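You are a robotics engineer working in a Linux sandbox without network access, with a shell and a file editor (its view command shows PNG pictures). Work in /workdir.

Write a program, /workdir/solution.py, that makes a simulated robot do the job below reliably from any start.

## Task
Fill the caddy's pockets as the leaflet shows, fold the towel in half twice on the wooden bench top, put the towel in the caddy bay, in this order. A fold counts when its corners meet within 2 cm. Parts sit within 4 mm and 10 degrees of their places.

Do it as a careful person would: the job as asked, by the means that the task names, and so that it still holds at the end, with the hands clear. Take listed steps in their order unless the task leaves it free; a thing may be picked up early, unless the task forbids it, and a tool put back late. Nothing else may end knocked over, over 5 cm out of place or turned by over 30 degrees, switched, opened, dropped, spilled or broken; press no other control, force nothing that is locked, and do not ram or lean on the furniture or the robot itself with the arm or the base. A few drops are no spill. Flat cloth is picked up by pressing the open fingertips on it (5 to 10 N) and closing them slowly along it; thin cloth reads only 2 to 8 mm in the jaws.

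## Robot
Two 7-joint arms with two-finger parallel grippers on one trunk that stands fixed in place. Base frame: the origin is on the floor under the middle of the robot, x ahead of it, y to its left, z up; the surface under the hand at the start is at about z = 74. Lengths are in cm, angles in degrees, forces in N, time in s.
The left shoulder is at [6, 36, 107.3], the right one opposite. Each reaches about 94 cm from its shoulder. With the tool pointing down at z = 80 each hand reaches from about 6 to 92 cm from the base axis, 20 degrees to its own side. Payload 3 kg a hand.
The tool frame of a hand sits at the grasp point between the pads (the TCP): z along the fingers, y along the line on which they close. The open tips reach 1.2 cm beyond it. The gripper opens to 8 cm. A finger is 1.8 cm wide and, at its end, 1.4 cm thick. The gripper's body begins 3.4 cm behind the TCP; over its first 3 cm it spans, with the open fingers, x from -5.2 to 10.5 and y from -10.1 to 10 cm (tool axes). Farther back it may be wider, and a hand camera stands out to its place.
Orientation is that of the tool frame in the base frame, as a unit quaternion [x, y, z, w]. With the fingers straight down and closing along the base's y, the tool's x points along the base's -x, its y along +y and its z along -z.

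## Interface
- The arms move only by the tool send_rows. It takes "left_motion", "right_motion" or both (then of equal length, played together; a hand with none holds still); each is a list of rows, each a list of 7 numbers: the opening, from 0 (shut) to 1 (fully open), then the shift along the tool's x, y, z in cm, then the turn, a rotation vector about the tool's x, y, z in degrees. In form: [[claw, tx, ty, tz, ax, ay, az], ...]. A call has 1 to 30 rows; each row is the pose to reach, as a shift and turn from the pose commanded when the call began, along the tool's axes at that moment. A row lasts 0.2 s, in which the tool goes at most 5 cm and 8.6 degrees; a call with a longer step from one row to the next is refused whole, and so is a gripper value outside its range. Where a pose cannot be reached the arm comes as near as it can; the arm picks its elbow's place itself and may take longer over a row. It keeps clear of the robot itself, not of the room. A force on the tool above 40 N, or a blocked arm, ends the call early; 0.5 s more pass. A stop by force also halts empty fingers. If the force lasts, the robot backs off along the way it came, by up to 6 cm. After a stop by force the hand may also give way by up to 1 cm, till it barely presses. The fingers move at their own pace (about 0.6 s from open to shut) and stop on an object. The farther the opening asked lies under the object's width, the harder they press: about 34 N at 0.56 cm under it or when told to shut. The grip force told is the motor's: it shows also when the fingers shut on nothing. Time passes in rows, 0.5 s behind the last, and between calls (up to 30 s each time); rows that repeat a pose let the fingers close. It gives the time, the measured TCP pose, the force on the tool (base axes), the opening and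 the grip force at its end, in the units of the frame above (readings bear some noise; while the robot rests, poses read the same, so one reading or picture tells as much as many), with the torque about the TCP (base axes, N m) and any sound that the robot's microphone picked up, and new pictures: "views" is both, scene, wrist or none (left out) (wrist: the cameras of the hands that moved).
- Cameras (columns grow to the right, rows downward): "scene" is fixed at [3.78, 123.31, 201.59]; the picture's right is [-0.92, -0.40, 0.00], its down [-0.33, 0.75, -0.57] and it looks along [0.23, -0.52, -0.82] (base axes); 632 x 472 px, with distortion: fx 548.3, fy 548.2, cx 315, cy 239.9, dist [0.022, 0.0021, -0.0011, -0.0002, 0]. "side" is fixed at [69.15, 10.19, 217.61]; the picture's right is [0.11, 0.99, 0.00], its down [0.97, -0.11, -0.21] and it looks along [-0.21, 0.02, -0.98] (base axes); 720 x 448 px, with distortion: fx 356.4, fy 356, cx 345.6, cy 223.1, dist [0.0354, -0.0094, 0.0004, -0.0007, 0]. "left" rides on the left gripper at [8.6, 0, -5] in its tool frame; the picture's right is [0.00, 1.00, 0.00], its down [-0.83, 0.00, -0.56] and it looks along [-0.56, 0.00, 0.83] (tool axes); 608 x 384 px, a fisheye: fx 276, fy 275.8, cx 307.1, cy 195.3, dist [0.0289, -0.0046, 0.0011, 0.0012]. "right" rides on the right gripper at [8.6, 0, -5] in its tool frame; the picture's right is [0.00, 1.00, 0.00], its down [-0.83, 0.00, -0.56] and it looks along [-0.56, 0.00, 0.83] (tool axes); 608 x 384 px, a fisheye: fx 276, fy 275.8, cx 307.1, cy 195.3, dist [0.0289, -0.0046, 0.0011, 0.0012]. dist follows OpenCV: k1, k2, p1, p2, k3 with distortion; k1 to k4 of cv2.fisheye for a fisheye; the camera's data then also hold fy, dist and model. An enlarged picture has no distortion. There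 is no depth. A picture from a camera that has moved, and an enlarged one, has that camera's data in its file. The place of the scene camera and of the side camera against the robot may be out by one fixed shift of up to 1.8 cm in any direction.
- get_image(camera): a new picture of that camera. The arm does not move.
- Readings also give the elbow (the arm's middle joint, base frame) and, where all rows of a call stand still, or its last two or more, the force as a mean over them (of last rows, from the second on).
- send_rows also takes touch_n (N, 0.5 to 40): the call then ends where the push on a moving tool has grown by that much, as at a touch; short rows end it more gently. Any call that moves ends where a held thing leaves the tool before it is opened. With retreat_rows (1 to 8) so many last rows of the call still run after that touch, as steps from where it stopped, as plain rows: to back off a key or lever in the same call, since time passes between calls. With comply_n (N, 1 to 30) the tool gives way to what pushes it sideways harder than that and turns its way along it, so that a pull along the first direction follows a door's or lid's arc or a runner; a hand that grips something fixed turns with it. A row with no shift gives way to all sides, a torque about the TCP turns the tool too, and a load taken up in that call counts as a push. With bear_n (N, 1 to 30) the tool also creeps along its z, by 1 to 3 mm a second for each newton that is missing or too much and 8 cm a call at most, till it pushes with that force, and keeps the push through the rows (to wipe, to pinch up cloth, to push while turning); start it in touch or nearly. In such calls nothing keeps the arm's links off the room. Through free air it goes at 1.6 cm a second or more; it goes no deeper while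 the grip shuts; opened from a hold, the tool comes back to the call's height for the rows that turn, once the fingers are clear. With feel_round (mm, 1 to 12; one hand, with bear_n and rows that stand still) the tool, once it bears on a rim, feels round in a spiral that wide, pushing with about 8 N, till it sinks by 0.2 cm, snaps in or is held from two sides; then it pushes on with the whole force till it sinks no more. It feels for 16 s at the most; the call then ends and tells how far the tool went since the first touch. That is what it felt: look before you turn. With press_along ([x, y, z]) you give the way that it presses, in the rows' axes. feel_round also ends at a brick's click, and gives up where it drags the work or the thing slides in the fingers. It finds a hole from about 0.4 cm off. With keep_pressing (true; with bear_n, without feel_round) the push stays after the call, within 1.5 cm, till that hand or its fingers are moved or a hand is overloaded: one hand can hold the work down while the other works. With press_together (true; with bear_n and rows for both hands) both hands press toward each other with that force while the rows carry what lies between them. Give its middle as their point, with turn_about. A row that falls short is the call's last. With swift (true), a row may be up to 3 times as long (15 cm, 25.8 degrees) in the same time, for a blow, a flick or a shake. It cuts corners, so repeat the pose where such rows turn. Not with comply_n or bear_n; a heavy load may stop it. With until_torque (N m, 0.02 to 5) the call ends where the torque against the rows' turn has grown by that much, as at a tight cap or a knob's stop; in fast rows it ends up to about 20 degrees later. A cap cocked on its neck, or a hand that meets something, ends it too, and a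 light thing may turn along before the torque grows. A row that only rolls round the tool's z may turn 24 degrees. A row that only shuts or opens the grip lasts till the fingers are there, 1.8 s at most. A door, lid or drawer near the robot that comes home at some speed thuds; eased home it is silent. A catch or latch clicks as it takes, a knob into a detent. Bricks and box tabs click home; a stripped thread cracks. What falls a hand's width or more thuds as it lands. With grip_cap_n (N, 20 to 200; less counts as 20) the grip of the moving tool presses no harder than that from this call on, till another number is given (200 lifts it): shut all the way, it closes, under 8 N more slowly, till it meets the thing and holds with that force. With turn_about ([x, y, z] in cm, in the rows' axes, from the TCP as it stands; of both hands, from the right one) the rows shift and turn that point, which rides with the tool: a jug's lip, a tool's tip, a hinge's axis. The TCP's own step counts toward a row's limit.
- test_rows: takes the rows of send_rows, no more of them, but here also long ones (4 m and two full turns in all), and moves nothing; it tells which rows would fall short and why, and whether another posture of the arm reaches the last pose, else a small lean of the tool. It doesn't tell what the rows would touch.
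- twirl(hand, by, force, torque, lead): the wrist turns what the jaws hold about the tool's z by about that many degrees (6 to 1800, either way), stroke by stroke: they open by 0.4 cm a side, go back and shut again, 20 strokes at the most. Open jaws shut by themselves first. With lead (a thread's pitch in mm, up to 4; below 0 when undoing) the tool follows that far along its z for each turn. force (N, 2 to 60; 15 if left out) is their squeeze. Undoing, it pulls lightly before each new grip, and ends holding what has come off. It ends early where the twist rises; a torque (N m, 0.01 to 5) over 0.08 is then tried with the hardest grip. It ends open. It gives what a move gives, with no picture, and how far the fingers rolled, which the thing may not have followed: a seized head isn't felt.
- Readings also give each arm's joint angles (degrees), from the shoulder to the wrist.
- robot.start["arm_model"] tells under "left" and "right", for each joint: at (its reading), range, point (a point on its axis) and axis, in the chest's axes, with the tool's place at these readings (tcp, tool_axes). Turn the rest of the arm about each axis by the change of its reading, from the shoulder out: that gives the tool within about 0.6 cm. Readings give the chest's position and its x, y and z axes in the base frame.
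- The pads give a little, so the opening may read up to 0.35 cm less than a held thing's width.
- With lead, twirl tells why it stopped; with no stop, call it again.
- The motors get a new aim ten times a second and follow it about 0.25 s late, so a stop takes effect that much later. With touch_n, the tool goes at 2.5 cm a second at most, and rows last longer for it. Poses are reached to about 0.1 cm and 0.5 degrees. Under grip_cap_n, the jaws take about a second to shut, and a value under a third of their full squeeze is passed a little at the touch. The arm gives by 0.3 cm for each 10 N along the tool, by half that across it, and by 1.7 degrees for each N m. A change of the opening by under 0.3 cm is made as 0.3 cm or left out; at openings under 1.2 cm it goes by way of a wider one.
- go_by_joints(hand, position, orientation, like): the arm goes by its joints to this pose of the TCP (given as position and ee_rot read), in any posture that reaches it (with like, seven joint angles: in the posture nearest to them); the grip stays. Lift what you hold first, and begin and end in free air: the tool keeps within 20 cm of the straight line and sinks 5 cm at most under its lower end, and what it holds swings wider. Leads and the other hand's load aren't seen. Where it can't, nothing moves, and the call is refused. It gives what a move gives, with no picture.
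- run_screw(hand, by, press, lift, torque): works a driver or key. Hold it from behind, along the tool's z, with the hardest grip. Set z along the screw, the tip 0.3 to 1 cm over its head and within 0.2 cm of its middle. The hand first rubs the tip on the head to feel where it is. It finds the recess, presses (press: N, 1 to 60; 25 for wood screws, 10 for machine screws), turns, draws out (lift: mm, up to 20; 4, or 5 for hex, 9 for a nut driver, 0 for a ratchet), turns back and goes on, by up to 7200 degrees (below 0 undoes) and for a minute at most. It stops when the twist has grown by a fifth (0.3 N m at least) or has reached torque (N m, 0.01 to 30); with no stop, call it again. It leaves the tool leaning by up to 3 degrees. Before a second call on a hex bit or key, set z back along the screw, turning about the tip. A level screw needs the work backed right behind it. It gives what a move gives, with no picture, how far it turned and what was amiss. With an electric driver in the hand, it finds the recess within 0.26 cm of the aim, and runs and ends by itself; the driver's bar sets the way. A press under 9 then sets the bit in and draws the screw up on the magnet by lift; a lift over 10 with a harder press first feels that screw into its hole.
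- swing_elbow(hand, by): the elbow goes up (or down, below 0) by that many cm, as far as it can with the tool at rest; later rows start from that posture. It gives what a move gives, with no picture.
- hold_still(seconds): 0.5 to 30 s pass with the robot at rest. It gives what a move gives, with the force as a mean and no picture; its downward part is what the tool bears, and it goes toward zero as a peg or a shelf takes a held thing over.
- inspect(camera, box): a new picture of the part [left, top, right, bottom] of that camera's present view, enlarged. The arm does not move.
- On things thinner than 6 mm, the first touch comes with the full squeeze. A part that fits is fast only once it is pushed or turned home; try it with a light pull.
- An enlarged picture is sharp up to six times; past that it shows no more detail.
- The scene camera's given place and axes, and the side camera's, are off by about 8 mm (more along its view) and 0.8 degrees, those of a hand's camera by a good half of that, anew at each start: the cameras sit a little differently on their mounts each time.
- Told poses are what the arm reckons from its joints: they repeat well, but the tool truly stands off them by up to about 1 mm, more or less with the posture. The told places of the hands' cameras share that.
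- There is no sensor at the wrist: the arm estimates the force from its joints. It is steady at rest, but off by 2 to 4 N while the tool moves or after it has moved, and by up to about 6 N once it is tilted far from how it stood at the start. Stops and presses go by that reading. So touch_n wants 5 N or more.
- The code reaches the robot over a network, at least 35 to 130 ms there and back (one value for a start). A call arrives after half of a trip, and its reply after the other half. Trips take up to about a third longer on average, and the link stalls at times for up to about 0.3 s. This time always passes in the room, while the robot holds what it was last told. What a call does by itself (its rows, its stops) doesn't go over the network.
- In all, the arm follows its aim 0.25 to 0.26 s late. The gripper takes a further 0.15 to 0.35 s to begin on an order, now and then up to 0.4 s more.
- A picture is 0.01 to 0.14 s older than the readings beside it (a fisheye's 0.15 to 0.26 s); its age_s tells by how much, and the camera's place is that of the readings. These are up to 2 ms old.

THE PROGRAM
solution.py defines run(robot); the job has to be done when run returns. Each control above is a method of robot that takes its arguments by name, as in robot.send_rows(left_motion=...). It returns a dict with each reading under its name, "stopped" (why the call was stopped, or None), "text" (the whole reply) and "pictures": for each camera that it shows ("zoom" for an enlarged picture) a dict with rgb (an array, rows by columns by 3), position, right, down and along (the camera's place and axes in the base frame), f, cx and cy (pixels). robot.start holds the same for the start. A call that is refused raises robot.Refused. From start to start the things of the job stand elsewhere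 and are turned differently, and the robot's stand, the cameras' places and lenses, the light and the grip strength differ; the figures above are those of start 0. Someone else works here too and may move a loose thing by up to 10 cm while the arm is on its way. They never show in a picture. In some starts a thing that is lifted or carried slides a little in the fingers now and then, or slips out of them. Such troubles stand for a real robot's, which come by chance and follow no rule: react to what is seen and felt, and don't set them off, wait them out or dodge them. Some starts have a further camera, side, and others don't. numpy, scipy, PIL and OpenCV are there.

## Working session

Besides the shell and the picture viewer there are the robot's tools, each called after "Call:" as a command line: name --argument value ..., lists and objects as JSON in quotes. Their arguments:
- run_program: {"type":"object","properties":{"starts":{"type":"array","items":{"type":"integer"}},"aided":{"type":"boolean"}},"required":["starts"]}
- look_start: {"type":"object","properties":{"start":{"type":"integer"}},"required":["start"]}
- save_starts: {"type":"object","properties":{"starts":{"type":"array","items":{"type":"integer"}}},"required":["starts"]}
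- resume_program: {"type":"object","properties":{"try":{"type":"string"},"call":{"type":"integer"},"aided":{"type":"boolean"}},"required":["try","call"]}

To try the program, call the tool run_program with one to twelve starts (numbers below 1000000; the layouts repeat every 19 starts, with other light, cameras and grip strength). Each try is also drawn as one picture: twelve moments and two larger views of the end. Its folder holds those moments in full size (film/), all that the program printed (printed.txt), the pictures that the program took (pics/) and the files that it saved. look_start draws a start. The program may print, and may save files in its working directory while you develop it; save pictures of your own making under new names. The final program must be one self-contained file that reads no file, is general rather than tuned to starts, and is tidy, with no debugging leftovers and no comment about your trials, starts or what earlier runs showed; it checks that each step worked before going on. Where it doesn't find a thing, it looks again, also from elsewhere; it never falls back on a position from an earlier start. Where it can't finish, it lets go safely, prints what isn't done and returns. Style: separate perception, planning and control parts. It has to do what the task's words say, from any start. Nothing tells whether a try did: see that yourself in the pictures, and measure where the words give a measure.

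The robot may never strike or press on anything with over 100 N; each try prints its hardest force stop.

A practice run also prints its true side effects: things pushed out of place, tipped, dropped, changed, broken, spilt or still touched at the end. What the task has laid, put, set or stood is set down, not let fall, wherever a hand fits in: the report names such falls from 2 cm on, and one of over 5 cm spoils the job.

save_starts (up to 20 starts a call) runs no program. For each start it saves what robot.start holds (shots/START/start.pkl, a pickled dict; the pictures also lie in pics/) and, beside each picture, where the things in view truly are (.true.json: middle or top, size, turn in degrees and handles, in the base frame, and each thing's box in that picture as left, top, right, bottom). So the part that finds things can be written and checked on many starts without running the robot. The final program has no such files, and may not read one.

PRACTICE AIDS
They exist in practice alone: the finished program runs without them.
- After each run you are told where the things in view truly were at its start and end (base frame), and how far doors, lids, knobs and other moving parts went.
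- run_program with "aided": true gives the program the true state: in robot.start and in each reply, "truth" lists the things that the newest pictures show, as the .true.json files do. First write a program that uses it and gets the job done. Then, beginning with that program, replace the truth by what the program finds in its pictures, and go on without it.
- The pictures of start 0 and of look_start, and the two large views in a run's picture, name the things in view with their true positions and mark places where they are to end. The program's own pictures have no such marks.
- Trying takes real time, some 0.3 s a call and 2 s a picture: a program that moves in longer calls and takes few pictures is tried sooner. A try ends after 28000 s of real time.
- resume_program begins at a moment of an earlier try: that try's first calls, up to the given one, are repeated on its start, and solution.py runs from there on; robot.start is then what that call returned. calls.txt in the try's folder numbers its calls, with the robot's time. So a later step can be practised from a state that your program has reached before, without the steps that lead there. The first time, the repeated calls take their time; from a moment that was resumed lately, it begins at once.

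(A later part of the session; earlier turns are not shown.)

Call:
run_program --starts '[1108,1113,1120,1121,1122,1123,1124,1126,1127,1130,1132,1139]' --aided true

```text
start 1108: the program ran to its end; ended at 311 s after 212 calls; force stops 0; side effects: none; picture: runs/105_start1108/film.png
truly, at the start (base frame, cm): spare servo middle [42.7, -13.2, 77.2], turned -90.0 degrees; grease pot middle [59.2, -13.7, 77.6], turned -150.0 degrees; fuse case middle [39.9, -21.4, 75.1], turned 18.0 degrees; spare motor middle [69.5, -22.0, 75.8], turned 43.0 degrees; purple cell middle [58.5, -8.9, 78.6], turned -13.0 degrees; purple cell middle [54.3, -17.5, 78.6], turned -76.0 degrees; battery pack middle [47.5, -12.7, 78.7], turned -95.0 degrees; towel middle [46.9, 39.3, 76.2], its own corners [[51.7, 39.5, 74.1], [49.4, 50.8, 74.1], [49.2, 47.7, 76.1], [37.5, 30.6, 74.1]], 24% lying open; wooden bench top top [67.5, 37.0, 74.0], turned 90.0 degrees; caddy bay top [50.5, 12.9, 74.6], turned -90.0 degrees; spares board middle [50.5, -13.2, 75.2], turned -90.0 degrees; pit caddy middle [50.5, 9.0, 75.5], turned -90.0 degrees; pit kit leaflet middle [77.9, 23.6, 87.3], turned -91.0 degrees
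truly, at the end (base frame, cm): spare servo middle [38.0, -1.0, 76.7], turned -90.0 degrees; grease pot middle [42.9, -1.0, 77.1], turned 168.0 degrees; fuse case middle [47.8, -1.1, 76.8], turned -90.0 degrees; spare motor middle [53.1, -1.0, 78.0], turned -72.0 degrees; purple cell middle [58.2, 1.0, 78.1], turned -57.0 degrees; purple cell middle [58.3, -2.9, 78.1], turned -62.0 degrees; battery pack middle [63.0, -0.9, 78.2], turned -90.0 degrees; towel middle [46.9, 39.3, 76.2], its own corners [[51.7, 39.5, 74.1], [49.4, 50.8, 74.1], [49.2, 47.7, 76.1], [37.5, 30.6, 74.1]], 24% lying open; wooden bench top top [67.5, 37.0, 74.0], turned 90.0 degrees; caddy bay top [50.5, 13.0, 74.6], turned -90.0 degrees; spares board middle [50.5, -13.2, 75.2], turned -90.0 degrees; pit caddy middle [50.5, 9.0, 75.5], turned -90.0 degrees; folded team t-shirt middle [49.0, 77.7, 77.1], turned -89.0 degrees; folded team t-shirt middle [49.8, 78.2, 75.0], turned -91.0 degrees; pit kit leaflet middle [77.9, 23.6, 87.3], turned -91.0 degrees; cube relay middle [62.7, -51.2, 76.9], turned -90.0 degrees

start 1113: the program ran to its end; ended at 253 s after 178 calls; force stops 0; side effects: none; picture: runs/105_start1113/film.png
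truly, at the start (base frame, cm): spare servo middle [42.5, -15.3, 77.2], turned -111.0 degrees; grease pot middle [53.1, -13.2, 77.6], turned -90.0 degrees; fuse case middle [36.4, -11.2, 77.3], turned 123.0 degrees; spare motor middle [49.6, -23.7, 75.8], turned 175.0 degrees; purple cell middle [62.9, -11.0, 78.6], turned -90.0 degrees; purple cell middle [48.1, -9.1, 78.6], turned -145.0 degrees; battery pack middle [58.0, -13.2, 78.7], turned -90.0 degrees; towel middle [52.4, 38.2, 76.0], its own corners [[57.0, 38.3, 74.1], [63.3, 45.3, 76.3], [51.5, 47.0, 76.0], [42.2, 31.0, 74.1]], 28% lying open; wooden bench top top [67.5, 37.0, 74.0], turned 90.0 degrees; caddy bay top [50.5, 13.0, 74.6], turned -90.0 degrees; spares board middle [50.5, -13.2, 75.2], turned -90.0 degrees; pit caddy middle [50.5, 9.0, 75.5], turned -90.0 degrees; cube relay middle [62.7, -51.1, 76.9], turned -90.0 degrees; pit kit leaflet middle [79.0, 23.9, 87.3], turned -86.0 degrees; driver module middle [68.3, -51.3, 76.6], turned -90.0 degrees; processor module middle [57.1, -52.8, 76.4], turned -90.0 degrees
truly, at the end (base frame, cm): spare servo middle [38.0, -1.0, 76.7], turned -90.0 degrees; grease pot middle [42.7, -1.0, 77.1], turned -133.0 degrees; fuse case middle [47.8, -0.9, 76.8], turned -91.0 degrees; spare motor middle [53.0, -0.9, 78.0], turned 88.0 degrees; purple cell middle [58.3, 1.0, 78.1], turned -117.0 degrees; purple cell middle [58.2, -2.9, 78.1], turned -150.0 degrees; battery pack middle [63.0, -1.0, 78.2], turned -90.0 degrees; towel middle [52.4, 38.2, 76.0], its own corners [[57.0, 38.3, 74.1], [63.3, 45.3, 76.3], [51.5, 47.0, 76.0], [42.2, 31.0, 74.1]], 28% lying open; wooden bench top top [67.5, 37.0, 74.0], turned 90.0 degrees; caddy bay top [50.5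, 13.0, 74.6], turned -90.0 degrees; spares board middle [50.5, -13.2, 75.2], turned -90.0 degrees; pit caddy middle [50.5, 9.0, 75.5], turned -90.0 degrees; folded team t-shirt middle [48.9, 77.7, 77.1], turned -89.0 degrees; folded team t-shirt middle [49.8, 78.2, 75.0], turned -91.0 degrees; pit kit leaflet middle [79.0, 23.9, 87.3], turned -86.0 degrees; cube relay middle [62.7, -51.1, 76.9], turned -90.0 degrees

start 1120: the program ran to its end; ended at 393 s after 285 calls; force stops 0; side effects: none; picture: runs/105_start1120/film.png
truly, at the start (base frame, cm): spare servo middle [38.5, -6.8, 76.4], turned 180.0 degrees; grease pot middle [52.3, -10.2, 77.6], turned 83.0 degrees; fuse case middle [32.2, -19.6, 75.1], turned -22.0 degrees; spare motor middle [44.7, -15.4, 78.5], turned -124.0 degrees; purple cell middle [52.6, -16.9, 78.6], turned -178.0 degrees; purple cell middle [62.6, -15.6, 78.6], turned -91.0 degrees; battery pack middle [57.7, -13.3, 78.7], turned -91.0 degrees; towel middle [47.5, 39.1, 76.0], its own corners [[52.8, 39.3, 74.1], [51.1, 50.3, 74.1], [41.3, 51.2, 74.1], [38.8, 31.1, 74.1]], 29% lying open; wooden bench top top [67.5, 37.0, 74.0], turned 90.0 degrees; caddy bay top [50.5, 13.0, 74.6], turned -90.0 degrees; spares board middle [50.3, -13.2, 75.2], turned -91.0 degrees; pit caddy middle [50.5, 9.0, 75.5], turned -90.0 degrees; pit kit leaflet middle [81.4, 23.1, 87.3], turned -91.0 degrees
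truly, at the end (base frame, cm): spare servo middle [38.0, -0.6, 76.7], turned -91.0 degrees; grease pot middle [42.8, -0.8, 77.1], turned 39.0 degrees; fuse case middle [47.8, -0.8, 76.8], turned -91.0 degrees; spare motor middle [53.1, -0.8, 78.0], turned -170.0 degrees; purple cell middle [58.2, -2.9, 78.1], turned -155.0 degrees; purple cell middle [58.3, 1.0, 78.1], turned -143.0 degrees; battery pack middle [63.1, -1.0, 78.2], turned -91.0 degrees; towel middle [47.5, 39.1, 76.0], its own corners [[52.8, 39.3, 74.1], [51.1, 50.3, 74.1], [41.3, 51.2, 74.1], [38.8, 31.1, 74.1]], 29% lying open; wooden bench top top [67.5, 37.0, 74.0], turned 90.0 degrees; caddy bay top [50.8, 13.1, 74.6], turned -91.0 degrees; spares board middle [50.2, -13.2, 75.2], turned -91.0 degrees; pit caddy middle [50.7, 9.1, 75.5], turned -91.0 degrees; folded team t-shirt middle [48.9, 77.7, 77.1], turned -89.0 degrees; folded team t-shirt middle [49.8, 78.2, 75.0], turned -91.0 degrees; pit kit leaflet middle [81.4, 23.1, 87.3], turned -91.0 degrees; cube relay middle [62.7, -51.1, 76.9], turned -90.0 degrees

start 1121: the program ran to its end; ended at 270 s after 182 calls; force stops 0; side effects: none; picture: runs/105_start1121/film.png
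truly, at the start (base frame, cm): spare servo middle [42.7, -13.2, 77.2], turned -90.0 degrees; grease pot middle [53.1, -10.1, 77.6], turned -118.0 degrees; fuse case middle [38.1, -13.2, 77.3], turned -90.0 degrees; spare motor middle [47.7, -13.2, 78.5], turned -90.0 degrees; purple cell middle [62.9, -11.0, 78.6], turned -90.0 degrees; purple cell middle [62.9, -15.4, 78.6], turned -90.0 degrees; battery pack middle [54.4, -23.1, 75.0], turned -175.0 degrees; towel middle [50.5, 39.5, 76.1], its own corners [[55.9, 37.6, 74.1], [53.2, 50.4, 75.6], [51.2, 48.2, 74.1], [39.9, 30.4, 74.1]], 25% lying open; wooden bench top top [67.5, 37.0, 74.0], turned 90.0 degrees; caddy bay top [50.5, 13.0, 74.6], turned -90.0 degrees; spares board middle [50.5, -13.2, 75.2], turned -90.0 degrees; pit caddy middle [50.5, 9.0, 75.5], turned -90.0 degrees; pit kit leaflet middle [80.0, 23.4, 87.3], turned -94.0 degrees; cube relay middle [62.7, -51.1, 76.9], turned -90.0 degrees; processor module middle [57.1, -52.8, 76.4], turned -90.0 degrees
truly, at the end (base frame, cm): spare servo middle [38.0, -1.0, 76.7], turned -90.0 degrees; grease pot middle [42.9, -1.0, 77.1], turned -158.0 degrees; fuse case middle [47.8, -1.1, 76.8], turned -91.0 degrees; spare motor middle [53.1, -1.0, 78.0], turned -90.0 degrees; purple cell middle [58.2, 1.0, 78.1], turned -161.0 degrees; purple cell middle [58.2, -3.0, 78.1], turned -86.0 degrees; battery pack middle [63.0, -1.0, 78.2], turned -90.0 degrees; towel middle [50.5, 39.5, 76.1], its own corners [[55.9, 37.6, 74.1], [53.2, 50.4, 75.6], [51.2, 48.2, 74.1], [39.9, 30.4, 74.1]], 25% lying open; wooden bench top top [67.5, 37.0, 74.0], turned 90.0 degrees; caddy bay top [50.6, 12.9, 74.6], turned -90.0 degrees; spares board middle [50.5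, -13.2, 75.2], turned -90.0 degrees; pit caddy middle [50.6, 9.0, 75.5], turned -90.0 degrees; folded team t-shirt middle [48.9, 77.7, 77.1], turned -89.0 degrees; folded team t-shirt middle [49.8, 78.2, 75.0], turned -91.0 degrees; pit kit leaflet middle [80.0, 23.4, 87.3], turned -94.0 degrees; cube relay middle [62.7, -51.1, 76.9], turned -90.0 degrees

start 1122: the program ran to its end; ended at 392 s after 250 calls; force stops 0; side effects: none; picture: runs/105_start1122/film.png
truly, at the start (base frame, cm): spare servo middle [42.7, -13.2, 77.2], turned -90.0 degrees; grease pot middle [53.1, -13.2, 77.6], turned -90.0 degrees; fuse case middle [33.2, -6.3, 75.1], turned 42.0 degrees; spare motor middle [47.6, -10.3, 78.5], turned -105.0 degrees; purple cell middle [62.9, -11.0, 78.6], turned -90.0 degrees; purple cell middle [62.9, -15.4, 78.6], turned -90.0 degrees; battery pack middle [58.0, -13.2, 78.7], turned -90.0 degrees; towel middle [54.8, 45.4, 75.9], its own corners [[59.0, 45.1, 74.1], [61.9, 56.2, 74.1], [54.7, 58.2, 74.1], [41.8, 39.1, 74.1]], 31% lying open; wooden bench top top [67.5, 37.0, 74.0], turned 90.0 degrees; caddy bay top [50.5, 12.9, 74.6], turned -90.0 degrees; spares board middle [50.5, -13.2, 75.2], turned -90.0 degrees; pit caddy middle [50.5, 9.0, 75.5], turned -90.0 degrees; pit kit leaflet middle [79.9, 21.9, 87.3], turned -86.0 degrees; team t-shirt middle [78.5, 60.8, 76.6], its own corners (two of the hem, then the upper outer ends) [[84.0, 63.1, 74.6], [81.4, 58.4, 74.2], [77.6, 64.2, 74.1], [78.7, 46.2, 74.7]], the middle of its top edge [74.5, 57.0, 74.2], 20% lying open
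truly, at the end (base frame, cm): spare servo middle [38.0, -0.6, 76.7], turned -90.0 degrees; grease pot middle [42.9, -0.6, 77.1], turned -131.0 degrees; fuse case middle [47.8, -0.7, 76.8], turned -90.0 degrees; spare motor middle [53.1, -0.7, 78.0], turned -94.0 degrees; purple cell middle [58.4, 1.1, 78.1], turned -140.0 degrees; purple cell middle [58.2, -2.8, 78.1], turned -71.0 degrees; battery pack middle [63.0, -0.8, 78.2], turned -90.0 degrees; towel middle [54.8, 45.4, 75.9], its own corners [[59.0, 45.1, 74.1], [61.9, 56.2, 74.1], [54.7, 58.2, 74.1], [41.8, 39.1, 74.1]], 31% lying open; wooden bench top top [67.5, 37.0, 74.0], turned 90.0 degrees; caddy bay top [50.7, 13.1, 74.6], turned -91.0 degrees; spares board middle [50.5, -13.2, 75.2], turned -90.0 degrees; pit caddy middle [50.7, 9.2, 75.5], turned -91.0 degrees; folded team t-shirt middle [49.0, 77.7, 77.1], turned -89.0 degrees; folded team t-shirt middle [49.8, 78.2, 75.0], turned -91.0 degrees; pit kit leaflet middle [79.9, 21.9, 87.3], turned -86.0 degrees; cube relay middle [62.7, -51.2, 76.9], turned -90.0 degrees

start 1123: the program ran to its end; ended at 358 s after 232 calls; force stops 0; side effects: none; picture: runs/105_start1123/film.png
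truly, at the start (base frame, cm): spare servo middle [44.0, -21.8, 75.0], turned -19.0 degrees; grease pot middle [56.8, -9.5, 77.6], turned 35.0 degrees; fuse case middle [36.4, -13.7, 77.3], turned 28.0 degrees; spare motor middle [47.7, -13.2, 78.5], turned -90.0 degrees; purple cell middle [62.9, -11.0, 78.6], turned -90.0 degrees; purple cell middle [62.9, -15.4, 78.6], turned -90.0 degrees; battery pack middle [54.8, -17.6, 78.7], turned -174.0 degrees; towel middle [52.2, 44.2, 75.9], its own corners [[57.3, 44.0, 74.1], [56.6, 54.1, 74.1], [54.0, 54.0, 74.1], [40.0, 39.6, 74.1]], 32% lying open; wooden bench top top [67.5, 37.0, 74.0], turned 90.0 degrees; caddy bay top [50.5, 12.9, 74.6], turned -90.0 degrees; spares board middle [50.5, -13.2, 75.2], turned -90.0 degrees; pit caddy middle [50.5, 9.0, 75.5], turned -90.0 degrees; pit kit leaflet middle [79.1, 20.9, 87.3], turned -94.0 degrees; cube relay middle [62.7, -51.2, 76.9], turned -90.0 degrees; processor module middle [57.1, -52.8, 76.4], turned -90.0 degrees
truly, at the end (base frame, cm): spare servo middle [37.8, -0.9, 76.7], turned -90.0 degrees; grease pot middle [42.8, -0.9, 77.1], turned -12.0 degrees; fuse case middle [47.8, -1.0, 76.8], turned -90.0 degrees; spare motor middle [53.0, -0.9, 78.0], turned -140.0 degrees; purple cell middle [58.2, -2.9, 78.1], turned -107.0 degrees; purple cell middle [58.2, 1.0, 78.1], turned -118.0 degrees; battery pack middle [62.9, -0.9, 78.2], turned -90.0 degrees; towel middle [52.2, 44.2, 75.9], its own corners [[57.3, 44.0, 74.1], [56.6, 54.1, 74.1], [54.0, 54.0, 74.1], [40.0, 39.6, 74.1]], 32% lying open; wooden bench top top [67.5, 37.0, 74.0], turned 90.0 degrees; caddy bay top [50.5, 13.0, 74.6], turned -90.0 degrees; spares board middle [50.5,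 -13.2, 75.2], turned -90.0 degrees; pit caddy middle [50.5, 9.0, 75.5], turned -90.0 degrees; folded team t-shirt middle [49.0, 77.7, 77.1], turned -89.0 degrees; folded team t-shirt middle [49.8, 78.2, 75.0], turned -91.0 degrees; pit kit leaflet middle [79.1, 20.9, 87.3], turned -94.0 degrees; cube relay middle [62.7, -51.2, 76.9], turned -90.0 degrees

start 1124: the program ran to its end; ended at 416 s after 311 calls; force stops 0; side effects: none; picture: runs/105_start1124/film.png
truly, at the start (base frame, cm): spare servo middle [46.2, -16.7, 77.2], turned 16.0 degrees; grease pot middle [52.4, -15.8, 77.6], turned 5.0 degrees; fuse case middle [35.1, -20.6, 75.1], turned 160.0 degrees; spare motor middle [48.2, -9.2, 78.5], turned 167.0 degrees; purple cell middle [54.4, -11.1, 78.6], turned -104.0 degrees; purple cell middle [69.5, -16.7, 75.0], turned -93.0 degrees; battery pack middle [57.9, -12.9, 78.7], turned -92.0 degrees; towel middle [52.5, 35.1, 76.1], its own corners [[56.4, 35.0, 74.1], [60.4, 42.8, 76.9], [53.2, 43.9, 74.1], [42.4, 27.0, 74.1]], 24% lying open; wooden bench top top [67.5, 37.0, 74.0], turned 90.0 degrees; caddy bay top [50.5, 13.0, 74.6], turned -90.0 degrees; spares board middle [50.4, -12.6, 75.2], turned -92.0 degrees; pit kit leaflet middle [80.2, 21.6, 87.3], turned -85.0 degrees; pit caddy middle [50.5, 9.0, 75.5], turned -90.0 degrees; team t-shirt middle [78.5, 60.8, 76.6], its own corners (two of the hem, then the upper outer ends) [[84.0, 63.1, 74.6], [81.4, 58.5, 74.2], [77.6, 64.2, 74.1], [78.6, 46.2, 74.7]], the middle of its top edge [74.5, 57.0, 74.2], 20% lying open
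truly, at the end (base frame, cm): spare servo middle [38.0, -1.0, 76.7], turned -90.0 degrees; grease pot middle [42.7, -0.9, 77.1], turned -12.0 degrees; fuse case middle [47.7, -1.0, 76.8], turned -90.0 degrees; spare motor middle [53.0, -0.9, 78.0], turned 122.0 degrees; purple cell middle [58.2, 1.0, 78.1], turned 176.0 degrees; purple cell middle [58.1, -3.0, 78.1], turned 80.0 degrees; battery pack middle [62.9, -0.9, 78.2], turned -91.0 degrees; towel middle [52.5, 35.1, 76.1], its own corners [[56.4, 35.0, 74.1], [60.4, 42.8, 76.9], [53.2, 43.9, 74.1], [42.4, 27.0, 74.1]], 24% lying open; wooden bench top top [67.5, 37.0, 74.0], turned 90.0 degrees; caddy bay top [50.5, 13.0, 74.6], turned -90.0 degrees; pit caddy middle [50.5, 9.0, 75.5], turned -90.0 degrees; spares board middle [50.4, -12.6, 75.2], turned -92.0 degrees; folded team t-shirt middle [48.9, 77.7, 77.1], turned -89.0 degrees; folded team t-shirt middle [49.8, 78.2, 75.0], turned -91.0 degrees

start 1126: the program ran to its end; ended at 406 s after 266 calls; force stops 0; side effects: none; picture: runs/105_start1126/film.png
truly, at the start (base frame, cm): spare servo middle [42.7, -13.2, 77.2], turned -90.0 degrees; grease pot middle [38.2, -9.7, 77.6], turned 153.0 degrees; fuse case middle [37.9, -19.8, 76.8], turned 127.0 degrees; spare motor middle [48.9, -12.0, 78.5], turned 73.0 degrees; purple cell middle [62.9, -11.0, 78.6], turned -90.0 degrees; purple cell middle [62.9, -15.4, 78.6], turned -90.0 degrees; battery pack middle [58.0, -13.2, 78.7], turned -90.0 degrees; towel middle [49.2, 39.3, 76.3], its own corners [[54.3, 40.2, 74.1], [52.4, 51.7, 75.2], [55.0, 40.7, 78.5], [40.0, 29.4, 74.1]], 24% lying open; wooden bench top top [67.5, 37.0, 74.0], turned 90.0 degrees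; caddy bay top [50.5, 12.9, 74.6], turned -90.0 degrees; spares board middle [50.5, -13.2, 75.2], turned -90.0 degrees; pit caddy middle [50.5, 9.0, 75.5], turned -90.0 degrees
truly, at the end (base frame, cm): spare servo middle [38.0, -1.0, 76.7], turned -90.0 degrees; grease pot middle [42.7, -1.1, 77.1], turned 68.0 degrees; fuse case middle [47.9, -1.0, 76.8], turned -90.0 degrees; spare motor middle [53.1, -1.0, 78.0], turned 49.0 degrees; purple cell middle [58.3, 1.0, 78.1], turned -143.0 degrees; purple cell middle [58.2, -3.0, 78.1], turned 158.0 degrees; battery pack middle [62.8, -1.0, 78.2], turned -90.0 degrees; towel middle [49.2, 39.3, 76.3], its own corners [[54.3, 40.2, 74.1], [52.4, 51.7, 75.2], [55.0, 40.7, 78.5], [40.0, 29.4, 74.1]], 24% lying open; wooden bench top top [67.5, 37.0, 74.0], turned 90.0 degrees; caddy bay top [50.5, 13.0, 74.6], turned -90.0 degrees; spares board middle [50.5, -13.2, 75.2], turned -90.0 degrees; processor module middle [57.1, -52.8, 76.4], turned -90.0 degrees; cube relay middle [62.7, -51.2, 76.9], turned -90.0 degrees; driver module middle [68.3, -51.4, 76.6], turned -90.0 degrees; folded team t-shirt middle [49.0, 77.7, 77.1], turned -89.0 degrees; cube relay middle [62.7, -57.4, 76.9], turned -90.0 degrees

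start 1127: the program ran to its end; ended at 297 s after 206 calls; force stops 0; side effects: none; picture: runs/105_start1127/film.png
truly, at the start (base frame, cm): spare servo middle [42.7, -13.2, 77.2], turned -90.0 degrees; grease pot middle [59.2, -13.7, 77.6], turned -150.0 degrees; fuse case middle [39.9, -21.4, 75.1], turned 18.0 degrees; spare motor middle [69.5, -22.0, 75.8], turned 43.0 degrees; purple cell middle [58.5, -8.9, 78.6], turned -13.0 degrees; purple cell middle [54.3, -17.5, 78.6], turned -76.0 degrees; battery pack middle [47.5, -12.7, 78.7], turned -95.0 degrees; towel middle [46.9, 39.3, 76.2], its own corners [[51.7, 39.6, 74.1], [49.4, 50.8, 74.1], [49.2, 47.7, 76.1], [37.5, 30.6, 74.1]], 24% lying open; wooden bench top top [67.5, 37.0, 74.0], turned 90.0 degrees; caddy bay top [50.5, 13.0, 74.6], turned -90.0 degrees; spares board middle [50.5, -13.2, 75.2], turned -90.0 degrees; pit caddy middle [50.5, 9.0, 75.5], turned -90.0 degrees; pit kit leaflet middle [77.9, 23.6, 87.3], turned -90.0 degrees; cube relay middle [62.7, -51.1, 76.9], turned -90.0 degrees; driver module middle [68.3, -51.3, 76.6], turned -90.0 degrees; processor module middle [57.1, -52.8, 76.4], turned -90.0 degrees
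truly, at the end (base frame, cm): spare servo middle [38.0, -1.0, 76.7], turned -90.0 degrees; grease pot middle [42.7, -0.9, 77.1], turned 160.0 degrees; fuse case middle [47.8, -1.0, 76.8], turned -89.0 degrees; spare motor middle [53.1, -0.9, 78.0], turned -77.0 degrees; purple cell middle [58.2, 1.0, 78.1], turned -57.0 degrees; purple cell middle [58.2, -2.9, 78.1], turned -61.0 degrees; battery pack middle [62.9, -0.9, 78.2], turned -90.0 degrees; towel middle [46.9, 39.3, 76.2], its own corners [[51.7, 39.6, 74.1], [49.4, 50.8, 74.1], [49.2, 47.7, 76.1], [37.5, 30.6, 74.1]], 24% lying open; wooden bench top top [67.5, 37.0, 74.0], turned 90.0 degrees; caddy bay top [50.5, 13.0, 74.6], turned -90.0 degrees; spares board middle [50.5, -13.2, 75.2], turned -90.0 degrees; pit caddy middle [50.5, 9.0, 75.5], turned -90.0 degrees; folded team t-shirt middle [48.9, 77.7, 77.1], turned -89.0 degrees; folded team t-shirt middle [49.8, 78.2, 75.0], turned -91.0 degrees; pit kit leaflet middle [77.9, 23.6, 87.3], turned -90.0 degrees; cube relay middle [62.7, -51.1, 76.9], turned -90.0 degrees

start 1130: the program ran to its end; ended at 409 s after 235 calls; force stops 0; side effects: none; picture: runs/105_start1130/film.png
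truly, at the start (base frame, cm): spare servo middle [42.7, -3.2, 77.2], turned -90.0 degrees; grease pot middle [53.1, -3.2, 77.6], turned -90.0 degrees; fuse case middle [38.1, -3.2, 77.3], turned -90.0 degrees; spare motor middle [47.7, -3.2, 78.5], turned -90.0 degrees; purple cell middle [54.4, 3.9, 77.5], turned 73.0 degrees; purple cell middle [49.1, -11.2, 75.0], turned -1.0 degrees; battery pack middle [68.1, -12.8, 75.0], turned -156.0 degrees; towel middle [52.2, 48.5, 76.1], its own corners [[57.4, 46.6, 74.1], [57.3, 59.9, 77.2], [48.6, 55.7, 74.1], [42.9, 38.4, 74.1]], 27% lying open; wooden bench top top [67.5, 47.0, 74.0], turned 90.0 degrees; caddy bay top [50.5, 23.0, 74.6], turned -90.0 degrees; spares board middle [50.5, -3.2, 75.2], turned -90.0 degrees; pit caddy middle [50.5, 19.0, 75.5], turned -90.0 degrees; pit kit leaflet middle [79.4, 30.6, 87.3], turned -93.0 degrees
truly, at the end (base frame, cm): spare servo middle [42.7, -3.2, 77.2], turned -90.0 degrees; grease pot middle [53.1, -3.2, 77.6], turned -90.0 degrees; fuse case middle [38.1, -3.2, 77.3], turned -90.0 degrees; spare motor middle [47.7, -3.2, 78.5], turned -90.0 degrees; purple cell middle [47.9, -27.8, 77.5], turned 105.0 degrees; purple cell middle [58.3, 11.1, 78.1], turned -91.0 degrees; battery pack middle [62.9, 9.0, 78.2], turned -90.0 degrees; towel middle [52.2, 48.5, 76.1], its own corners [[57.4, 46.6, 74.1], [57.3, 59.9, 77.2], [48.6, 55.7, 74.1], [42.9, 38.4, 74.1]], 27% lying open; wooden bench top top [67.5, 47.0, 74.0], turned 90.0 degrees; caddy bay top [50.5, 23.0, 74.6], turned -90.0 degrees; processor module middle [57.1, -42.8, 76.4], turned -90.0 degrees; cube relay middle [62.7, -41.1, 76.9], turned -90.0 degrees; driver module middle [68.3, -41.3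, 76.6], turned -90.0 degrees; cube relay middle [62.7, -47.3, 76.9], turned -90.0 degrees; module board middle [65.5, -47.3, 75.0], turned -90.0 degrees; driver module middle [68.3, -47.3, 76.6], turned -90.0 degrees

start 1132: the program ran to its end; ended at 260 s after 182 calls; force stops 0; side effects: none; picture: runs/105_start1132/film.png
truly, at the start (base frame, cm): spare servo middle [42.5, -15.3, 77.2], turned -111.0 degrees; grease pot middle [53.1, -13.2, 77.6], turned -90.0 degrees; fuse case middle [36.4, -11.2, 77.3], turned 123.0 degrees; spare motor middle [49.6, -23.7, 75.8], turned 175.0 degrees; purple cell middle [62.9, -11.0, 78.6], turned -90.0 degrees; purple cell middle [48.1, -9.1, 78.6], turned -145.0 degrees; battery pack middle [58.0, -13.2, 78.7], turned -90.0 degrees; towel middle [52.4, 38.2, 76.0], its own corners [[57.0, 38.3, 74.1], [63.3, 45.2, 76.3], [51.5, 47.0, 76.0], [42.3, 31.0, 74.1]], 28% lying open; wooden bench top top [67.5, 37.0, 74.0], turned 90.0 degrees; caddy bay top [50.5, 12.9, 74.6], turned -90.0 degrees; spares board middle [50.5, -13.2, 75.2], turned -90.0 degrees; pit caddy middle [50.5, 9.0, 75.5], turned -90.0 degrees; pit kit leaflet middle [79.0, 23.9, 87.3], turned -86.0 degrees
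truly, at the end (base frame, cm): spare servo middle [37.9, -1.0, 76.7], turned -90.0 degrees; grease pot middle [42.8, -1.0, 77.1], turned -140.0 degrees; fuse case middle [47.7, -0.9, 76.8], turned -90.0 degrees; spare motor middle [53.0, -0.9, 78.0], turned 87.0 degrees; purple cell middle [58.3, 1.0, 78.1], turned -115.0 degrees; purple cell middle [58.2, -2.9, 78.1], turned -122.0 degrees; battery pack middle [62.9, -1.0, 78.2], turned -90.0 degrees; towel middle [52.4, 38.2, 76.0], its own corners [[57.0, 38.3, 74.1], [63.3, 45.2, 76.3], [51.5, 47.0, 76.0], [42.3, 31.0, 74.1]], 28% lying open; wooden bench top top [67.5, 37.0, 74.0], turned 90.0 degrees; caddy bay top [50.5, 13.0, 74.6], turned -90.0 degrees; spares board middle [50.5, -13.2, 75.2], turned -90.0 degrees; pit caddy middle [50.5, 9.0, 75.5], turned -90.0 degrees; folded team t-shirt middle [49.0, 77.7, 77.1], turned -89.0 degrees; folded team t-shirt middle [49.8, 78.2, 75.0], turned -91.0 degrees; pit kit leaflet middle [79.0, 23.9, 87.3], turned -86.0 degrees; cube relay middle [62.7, -51.2, 76.9], turned -90.0 degrees

start 1139: the program ran to its end; ended at 351 s after 260 calls; force stops 0; side effects: none; picture: runs/105_start1139/film.png
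truly, at the start (base frame, cm): spare servo middle [38.5, -6.9, 76.4], turned 180.0 degrees; grease pot middle [52.3, -10.2, 77.6], turned 83.0 degrees; fuse case middle [32.2, -19.6, 75.1], turned -22.0 degrees; spare motor middle [44.7, -15.4, 78.5], turned -124.0 degrees; purple cell middle [52.6, -16.9, 78.6], turned -178.0 degrees; purple cell middle [62.6, -15.6, 78.6], turned -91.0 degrees; battery pack middle [57.7, -13.3, 78.7], turned -91.0 degrees; towel middle [47.5, 39.1, 76.0], its own corners [[52.8, 39.3, 74.1], [51.1, 50.3, 74.1], [41.3, 51.1, 74.1], [38.8, 31.1, 74.1]], 29% lying open; wooden bench top top [67.5, 37.0, 74.0], turned 90.0 degrees; caddy bay top [50.5, 13.0, 74.6], turned -90.0 degrees; spares board middle [50.2, -13.3, 75.2], turned -91.0 degrees; pit kit leaflet middle [81.4, 23.0, 87.3], turned -91.0 degrees; pit caddy middle [50.5, 9.0, 75.5], turned -90.0 degrees; team t-shirt middle [78.5, 60.8, 76.6], its own corners (two of the hem, then the upper outer ends) [[84.0, 63.1, 74.6], [81.4, 58.4, 74.2], [77.6, 64.2, 74.1], [78.7, 46.2, 74.7]], the middle of its top edge [74.5, 57.0, 74.2], 20% lying open
truly, at the end (base frame, cm): spare servo middle [38.1, -0.9, 76.7], turned -90.0 degrees; grease pot middle [42.8, -1.0, 77.1], turned 37.0 degrees; fuse case middle [47.8, -0.9, 76.8], turned -90.0 degrees; spare motor middle [53.2, -0.8, 78.0], turned -170.0 degrees; purple cell middle [58.3, -2.9, 78.1], turned -146.0 degrees; purple cell middle [58.3, 1.1, 78.1], turned -129.0 degrees; battery pack middle [63.0, -0.9, 78.2], turned -90.0 degrees; towel middle [47.5, 39.1, 76.0], its own corners [[52.8, 39.3, 74.1], [51.1, 50.3, 74.1], [41.3, 51.1, 74.1], [38.8, 31.1, 74.1]], 29% lying open; wooden bench top top [67.5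, 37.0, 74.0], turned 90.0 degrees; caddy bay top [50.5, 13.1, 74.6], turned -90.0 degrees; spares board middle [50.2, -13.3, 75.2], turned -91.0 degrees; pit caddy middle [50.6, 9.1, 75.5], turned -90.0 degrees; folded team t-shirt middle [49.0, 77.7, 77.1], turned -89.0 degrees; folded team t-shirt middle [49.8, 78.2, 75.0], turned -91.0 degrees; pit kit leaflet middle [81.4, 23.0, 87.3], turned -91.0 degrees; cube relay middle [62.7, -51.2, 76.9], turned -90.0 degrees
```

```bash
cd /workdir; for d in runs/105_start*; do echo "== $d"; grep -E "UNWIND|UNWOUND|BARRED|RESIGHTED|PARTS|STUCK|Trace|FAILED|NO MOVE|SHORT|left the tool" $d/log.txt | cut -c1-130; done; grep -h "share" runs/105_start*/log.txt | awk '{print $3}' | sort -n | head -8 | xargs; grep -h "wide" runs/105_start*/log.txt | awk '{q=substr($3,2); if ($5>q+0.15) print}'
```

```text
== runs/105_start1108
[381] UNWIND 176.8 [133.8, 43.5, -87.0, 154.3, 53.7, 43.7, 71.2]
[443] UNWIND 214.1 [138.8, 51.4, -101.9, 173.8, 82.6, 46.3, -49.2]
[606] PARTS [] 311.1
== runs/105_start1113
[513] PARTS [] 252.4
== runs/105_start1120
[281]    144.8 stopped in row 4 (right hand): the held thing left the tool; the commanded pose is now the measured one r [ 46.29 -
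[281] UNWIND 144.8 [2.0, 8.8, 27.0, 144.1, -8.1, 28.3, -33.7]
[286] FAILED motor
[442]    SHORT [[2.01, 2.29]] [<[ 29.95 -24.55  86.71] yaw -112.6 z [ 0.07  0.18 -0.98]>] joint angles: [-32.0, -60.5, 81.9, 173.7
[442] UNWIND 214.4 [-32.0, -60.5, 81.9, 173.7, 90.0, 62.2, -95.6]
[456]    SHORT [[3.43, 8.75]] [<[ 29.95 -24.55  86.71] yaw -112.6 z [ 0.07  0.18 -0.98]>]  angles: [-35.2, -84.0, 80.9, 173.9, 90.
[456] BARRED <[ 29.95 -24.55  86.71] yaw -112.6 z [ 0.07  0.18 -0.98]>
[487] UNWIND 244.6 [-67.8, -37.8, 118.6, 163.1, 119.2, 40.2, -126.9]
[492]    SHORT [[1.98, 0.36]] [<[ 31.59 -21.01  98.  ] yaw -112.0 z [ 0.1   0.25 -0.96]>] joint angles: [-95.7, 23.2, 127.1, 149.3
[492] NOT UNWOUND
[493]    SHORT [[25.75, 68.2]] [<[ 36. -45. 106.] yaw 180.0 z [ 0. -0. -1.]>] ht_joint angles: [-97.1, 23.5, 127.9, 149.6, 163.0, 
[495]    SHORT [[29.24, 94.92]] [<[ 56.54 -30.19  82.55] yaw -150.0 z [-0.83 -0.48 -0.28]>] gles: [-96.4, 22.4, 127.0, 149.2, 163.
[495] UNWIND 249.3 [-96.4, 22.4, 127.0, 149.2, 163.1, -32.8, -201.9]
[496]    SHORT [[2.08, 0.0]] [<[ 31.91 -21.7   98.  ] yaw -114.0 z [ 0.11  0.24 -0.96]>] t_joint angles: [-96.5, 22.5, 127.2, 149.
[497] NOT UNWOUND
[498]    SHORT [[25.4, 66.59]] [<[ 36. -45. 106.] yaw 180.0 z [ 0.  0. -1.]>] joint angles: [-97.9, 22.5, 128.6, 149.4, 162.3, -33
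[500]    SHORT [[28.82, 93.83]] [<[ 56.54 -30.19  82.6 ] yaw -150.0 z [-0.83 -0.48 -0.28]>] t_joint angles: [-97.3, 21.4, 127.9, 1
[500] BARRED <[ 56.54 -30.19  78.38] yaw -150.0 z [-0.83 -0.48 -0.28]>
[507] UNWIND 251.9 [-97.3, 21.4, 127.9, 149.1, 162.4, -32.9, -200.0]
[508]    SHORT [[2.12, 0.36]] [<[ 32.19 -22.11  98.  ] yaw -115.3 z [ 0.12  0.22 -0.97]>] t angles: [-99.5, 21.2, 129.6, 149.2, 16
[509] NOT UNWOUND
[510]    SHORT [[24.99, 65.04]] [<[ 36. -45. 106.] yaw 180.0 z [ 0. -0. -1.]>] t_joint angles: [-100.2, 21.4, 129.8, 149.3, 163.2,
[526] UNWIND 262.7 [-31.4, 38.4, 45.8, 119.9, 126.6, -24.7, -158.3]
[528]    SHORT [[5.64, 0.66]] [<[ 54.6  -31.42  98.  ] yaw -149.8 z [ 0.24  0.14 -0.96]>] ght_joint angles: [-31.9, 23.5, 41.4, 11
[762] PARTS [] 393.1
== runs/105_start1121
[169] UNWIND 78.5 [104.1, 26.2, -81.5, 145.4, 26.6, 37.2, 86.9]
[568] PARTS [] 270.2
== runs/105_start1122
[130] UNWIND 53.9 [-119.9, -35.8, 145.0, 121.0, 36.7, 34.2, -1.0]
[415] NO MOVE fuse case
[440] UNWIND 203.7 [-72.9, -13.3, 105.4, 131.0, 14.2, 68.7, -7.7]
[501] UNWIND 246.5 [-106.4, -22.6, 163.7, 151.6, 44.0, 9.0, -207.1]
[506] NOT UNWOUND
[738] UNWIND 373.4 [-74.5, 33.1, 112.9, 129.4, -20.8, 76.6, 51.8]
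[771] PARTS [] 392.3
== runs/105_start1123
[145] FAILED cell
[185] FAILED cell
[228]    120.3 stopped in row 4 (right hand): the held thing left the tool; the commanded pose is now the measured one r [ 63.19 -
[228] FAILED cell
[566] UNWIND 289.1 [142.5, -35.6, -138.0, 158.2, -0.5, -13.2, -73.5]
[670] UNWIND 345.1 [-62.4, -17.1, 104.5, 129.4, 14.7, 49.0, 92.6]
[688] PARTS [] 358.0
== runs/105_start1124
[386] UNWIND 192.8 [-7.8, 21.0, 31.2, 153.1, 130.7, 10.3, -181.1]
[412]    203.5 stopped in row 23 (right hand): the held thing left the tool; the commanded pose is now the measured one r [ 39.2  
[412] UNWIND 203.5 [31.3, 4.6, 4.0, 152.2, -54.5, 63.9, -23.6]
[424] FAILED fuse case
[499] UNWIND 261.5 [-34.2, 37.6, 19.9, 134.4, -145.1, -19.8, 40.8]
[502]    SHORT [[9.14, 0.52]] [<[ 39.56 -30.55  98.  ] yaw -92.3 z [ 0.01  0.41 -0.91]>] s: [-55.1, 20.6, 48.2, 136.8, -163.3, -32
[503] NOT UNWOUND
[505]    SHORT [[16.88, 66.77]] [<[ 36. -45. 106.] yaw 180.0 z [ 0.  0. -1.]>] right_joint angles: [-95.8, 8.2, 85.3, 142.5, -162.
[507]    SHORT [[11.7, 88.18]] [<[ 39.3  -35.44  80.64] yaw -70.0 z [ 0.31 -0.86 -0.41]>] _joint angles: [-74.4, 4.7, 66.9, 141.6,
[507] UNWIND 266.6 [-74.4, 4.7, 66.9, 141.6, -164.9, -32.7, 92.8]
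[508]    SHORT [[5.55, 0.47]] [<[ 38.45 -34.26  98.  ] yaw -112.9 z [ 0.11  0.2  -0.97]>] gles: [-76.2, 3.8, 67.7, 142.0, -162.4, 
[509] NOT UNWOUND
[511]    SHORT [[16.77, 64.96]] [<[ 36. -45. 106.] yaw 180.0 z [ 0. -0. -1.]>] angles: [-99.3, 2.9, 90.8, 142.4, -163.6, -32.9, 94
[512]    SHORT [[11.98, 87.83]] [<[ 39.3  -35.44  80.65] yaw -70.0 z [ 0.31 -0.86 -0.41]>] nt angles: [-87.3, 2.6, 79.8, 142.2, -1
[512] BARRED <[ 39.3  -35.44  77.76] yaw -70.0 z [ 0.31 -0.86 -0.41]>
[528] UNWIND 269.7 [-87.3, 2.6, 79.8, 142.2, -164.8, -32.6, 95.6]
[530]    SHORT [[5.22, 0.36]] [<[ 38.29 -34.68  98.  ] yaw -115.5 z [ 0.12  0.17 -0.98]>] right_joint angles: [-96.4, 1.8, 88.8, 1
[531] NOT UNWOUND
[532]    SHORT [[16.71, 64.32]] [<[ 36. -45. 106.] yaw 180.0 z [ 0.  0. -1.]>] ght_joint angles: [-103.6, 2.1, 95.9, 142.3, -164.8
[534]    SHORT [[5.89, 6.42]] [<[ 38.8  -37.46  79.21] yaw -110.0 z [ 0.14  0.38 -0.91]>]  [-163.6, -16.0, 138.5, 151.0, -115.4, -
[534] UNWIND 275.9 [-163.6, -16.0, 138.5, 151.0, -115.4, -32.7, 28.8]
[536]    SHORT [[8.84, 0.54]] [<[ 38.52 -36.26  98.  ] yaw -112.5 z [ 0.15  0.28 -0.95]>] ght_joint angles: [-163.2, -7.5, 141.1, 
[537] NOT UNWOUND
[540]    SHORT [[13.72, 49.2]] [<[ 36. -45. 106.] yaw 180.0 z [ 0.  0. -1.]>] ngles: [-154.4, 4.3, 139.6, 143.9, -164.9, -32.8, 10
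[543]    SHORT [[6.06, 10.8]] [<[ 38.8  -37.46  79.09] yaw -110.0 z [ 0.14  0.38 -0.91]>] ht_joint angles: [-164.9, -15.1, 136.4, 
[543] BARRED <[ 38.8  -37.46  75.75] yaw -110.0 z [ 0.14  0.38 -0.91]>
[551] UNWIND 280.3 [-164.9, -15.1, 136.4, 152.7, -113.1, -32.2, 29.3]
[552]    SHORT [[7.06, 0.5]] [<[ 38.23 -37.82  98.  ] yaw -118.9 z [ 0.18  0.27 -0.94]>] : [-162.1, -3.4, 138.2, 147.4, -139.3, -3
[553] NOT UNWOUND
[555]    SHORT [[12.91, 48.66]] [<[ 36. -45. 106.] yaw -180.0 z [ 0. -0. -1.]>] es: [-158.4, 5.6, 141.5, 144.3, -164.1, -32.8, 103
[559]    SHORT [[9.48, 27.04]] [<[ 44.93 -29.44  79.01] yaw 170.0 z [ 0.4  -0.07 -0.91]>] , -2.5, 144.2, 158.8, -101.9, -11.5, 70.
[559] UNWIND 286.6 [-161.1, -2.5, 144.2, 158.8, -101.9, -11.5, 70.3]
[562]    SHORT [[0.93, 0.19]] [<[ 41.44 -34.27  98.  ] yaw -163.0 z [ 0.32  0.08 -0.94]>] ght_joint angles: [-62.2, -15.9, 49.5, 1
[563] NOT UNWOUND
[564]    SHORT [[14.8, 25.73]] [<[ 36. -45. 106.] yaw -180.0 z [ 0. -0. -1.]>] ght_joint angles: [-62.2, -15.9, 49.1, 146.0, -139.
[570]    SHORT [[8.44, 11.59]] [<[ 44.93 -29.44  78.66] yaw 170.0 z [ 0.4  -0.07 -0.91]>] ngles: [-137.2, -3.7, 130.7, 152.7, -118
[570] BARRED <[ 44.93 -29.44  75.73] yaw 170.0 z [ 0.4  -0.07 -0.91]>
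[595] UNWIND 303.7 [-81.0, -43.8, 117.3, 152.1, -19.6, 46.7, -41.7]
[675]    351.8 stopped in row 4 (right hand): the held thing left the tool; the commanded pose is now the measured one r [47.87 -8
[675] FAILED grease pot
[781] STUCK it takes too long
== runs/105_start1126
[96]    45.4 stopped in row 4 (right hand): the held thing left the tool; the commanded pose is now the measured one r [59.39 -9.6
[96] FAILED battery pack
[214]    119.0 stopped in row 4 (right hand): the held thing left the tool; the commanded pose is now the measured one r [60.71 -9
[214] FAILED cell
[271]    155.6 stopped in row 6 (right hand): the held thing left the tool; the commanded pose is now the measured one r [58.3 -3.
[271] FAILED cell
[377]    206.1 stopped in row 15 (right hand): the held thing left the tool; the commanded pose is now the measured one r [ 55.39 
[377] FAILED cell
[469] UNWIND 262.0 [106.2, 55.1, -85.3, 144.5, 66.3, 49.5, 21.4]
[726] STUCK it takes too long
== runs/105_start1127
[403]    197.0 stopped in row 23 (right hand): the held thing left the tool; the commanded pose is now the measured one r [ 40.48 
[403] UNWIND 197.0 [30.0, 27.2, -12.9, 128.5, -2.8, 74.4, -9.1]
[412] FAILED fuse case
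[573] PARTS [] 296.9
== runs/105_start1130
[134]    60.8 stopped in row 4 (right hand): the held thing left the tool; the commanded pose is now the measured one r [ 57.62 -2
[240]    133.2 stopped in row 7 (right hand): the held thing left the tool; the commanded pose is now the measured one r [ 53.32 -
[240] FAILED battery pack
[491]    271.9 stopped in row 4 (right hand): the held thing left the tool; the commanded pose is now the measured one r [ 58.02 -
[491] FAILED cell
[537] UNWIND 304.0 [102.7, 30.0, -61.8, 133.9, 26.1, 37.8, 86.9]
[705] STUCK it takes too long
== runs/105_start1132
[520] PARTS [] 259.6
== runs/105_start1139
[340]    SHORT [[1.86, 1.93]] [<[ 30.07 -24.77  86.71] yaw -111.8 z [ 0.07  0.18 -0.98]>] _joint angles: [-32.6, -60.8, 81.6, 173.
[340] UNWIND 165.7 [-32.6, -60.8, 81.6, 173.9, 90.0, 62.7, -97.5]
[353]    SHORT [[3.29, 8.74]] [<[ 30.07 -24.77  86.71] yaw -111.8 z [ 0.07  0.18 -0.98]>] gles: [-35.5, -83.4, 81.2, 173.9, 90.1, 
[353] BARRED <[ 30.07 -24.77  86.71] yaw -111.8 z [ 0.07  0.18 -0.98]>
[392] UNWIND 197.3 [-68.8, -37.1, 118.6, 163.5, 119.1, 40.2, -128.6]
[399]    SHORT [[2.06, 0.54]] [<[ 31.53 -21.5   98.  ] yaw -111.6 z [ 0.1   0.26 -0.96]>] -96.6, 23.6, 127.5, 149.9, 163.4, -32.6,
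[400] NOT UNWOUND
[402]    SHORT [[25.52, 69.03]] [<[ 36. -45. 106.] yaw 180.0 z [ 0.  0. -1.]>]  | right_joint angles: [-97.9, 23.9, 128.2, 150.2, 
[405]    SHORT [[29.64, 95.26]] [<[ 57.54 -29.69  83.13] yaw -150.0 z [-0.83 -0.48 -0.28]>] oint angles: [-96.8, 22.8, 126.8, 149.
[405] UNWIND 202.4 [-96.8, 22.8, 126.8, 149.5, 163.0, -32.8, -203.3]
[407]    SHORT [[2.16, 0.11]] [<[ 31.86 -21.96  98.  ] yaw -113.1 z [ 0.11  0.24 -0.96]>] right_joint angles: [-96.9, 22.9, 127.0,
[409] NOT UNWOUND
[410]    SHORT [[25.12, 67.17]] [<[ 36. -45. 106.] yaw 180.0 z [ 0. -0. -1.]>] ht_joint angles: [-98.3, 23.0, 128.2, 149.8, 162.4,
[412]    SHORT [[29.26, 94.36]] [<[ 57.54 -29.69  83.15] yaw -150.0 z [-0.83 -0.48 -0.28]>] nt angles: [-98.2, 22.1, 128.1, 149.6,
[412] BARRED <[ 57.54 -29.69  78.23] yaw -150.0 z [-0.83 -0.48 -0.28]>
[421] UNWIND 205.3 [-98.2, 22.1, 128.1, 149.6, 162.3, -32.7, -201.1]
[422]    SHORT [[2.15, 0.15]] [<[ 32.14 -22.34  98.  ] yaw -114.8 z [ 0.12  0.23 -0.97]>] s: [-100.1, 21.4, 129.2, 149.3, 164.2, -
[423] NOT UNWOUND
[424]    SHORT [[24.7, 65.59]] [<[ 36. -45. 106.] yaw 180.0 z [ 0. -0. -1.]>] ght_joint angles: [-101.4, 21.4, 130.3, 149.6, 163.5
[440] UNWIND 217.5 [-29.6, 39.0, 44.0, 117.6, 129.6, -24.8, -160.9]
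[441]    SHORT [[6.74, 0.16]] [<[ 55.31 -31.05  98.  ] yaw -150.2 z [ 0.24  0.14 -0.96]>] ight_joint angles: [-28.5, 25.4, 38.2, 1
[659] PARTS [] 351.3
0.79 0.84 0.84 0.85 0.85 0.85 0.85 0.85
[431] wide q0.50 -> 0.99 [0.44 4.42]
[572] wide q0.60 -> 0.99 [0.65 1.96]
[294] wide q0.46 -> 0.65 [1.1  5.91]
[496] wide q0.10 -> 0.28 [ 2.79 20.42]
[570] wide q0.49 -> 0.97 [0.92 2.01]
[311] wide q0.48 -> 0.93 [1.24 8.58]
```

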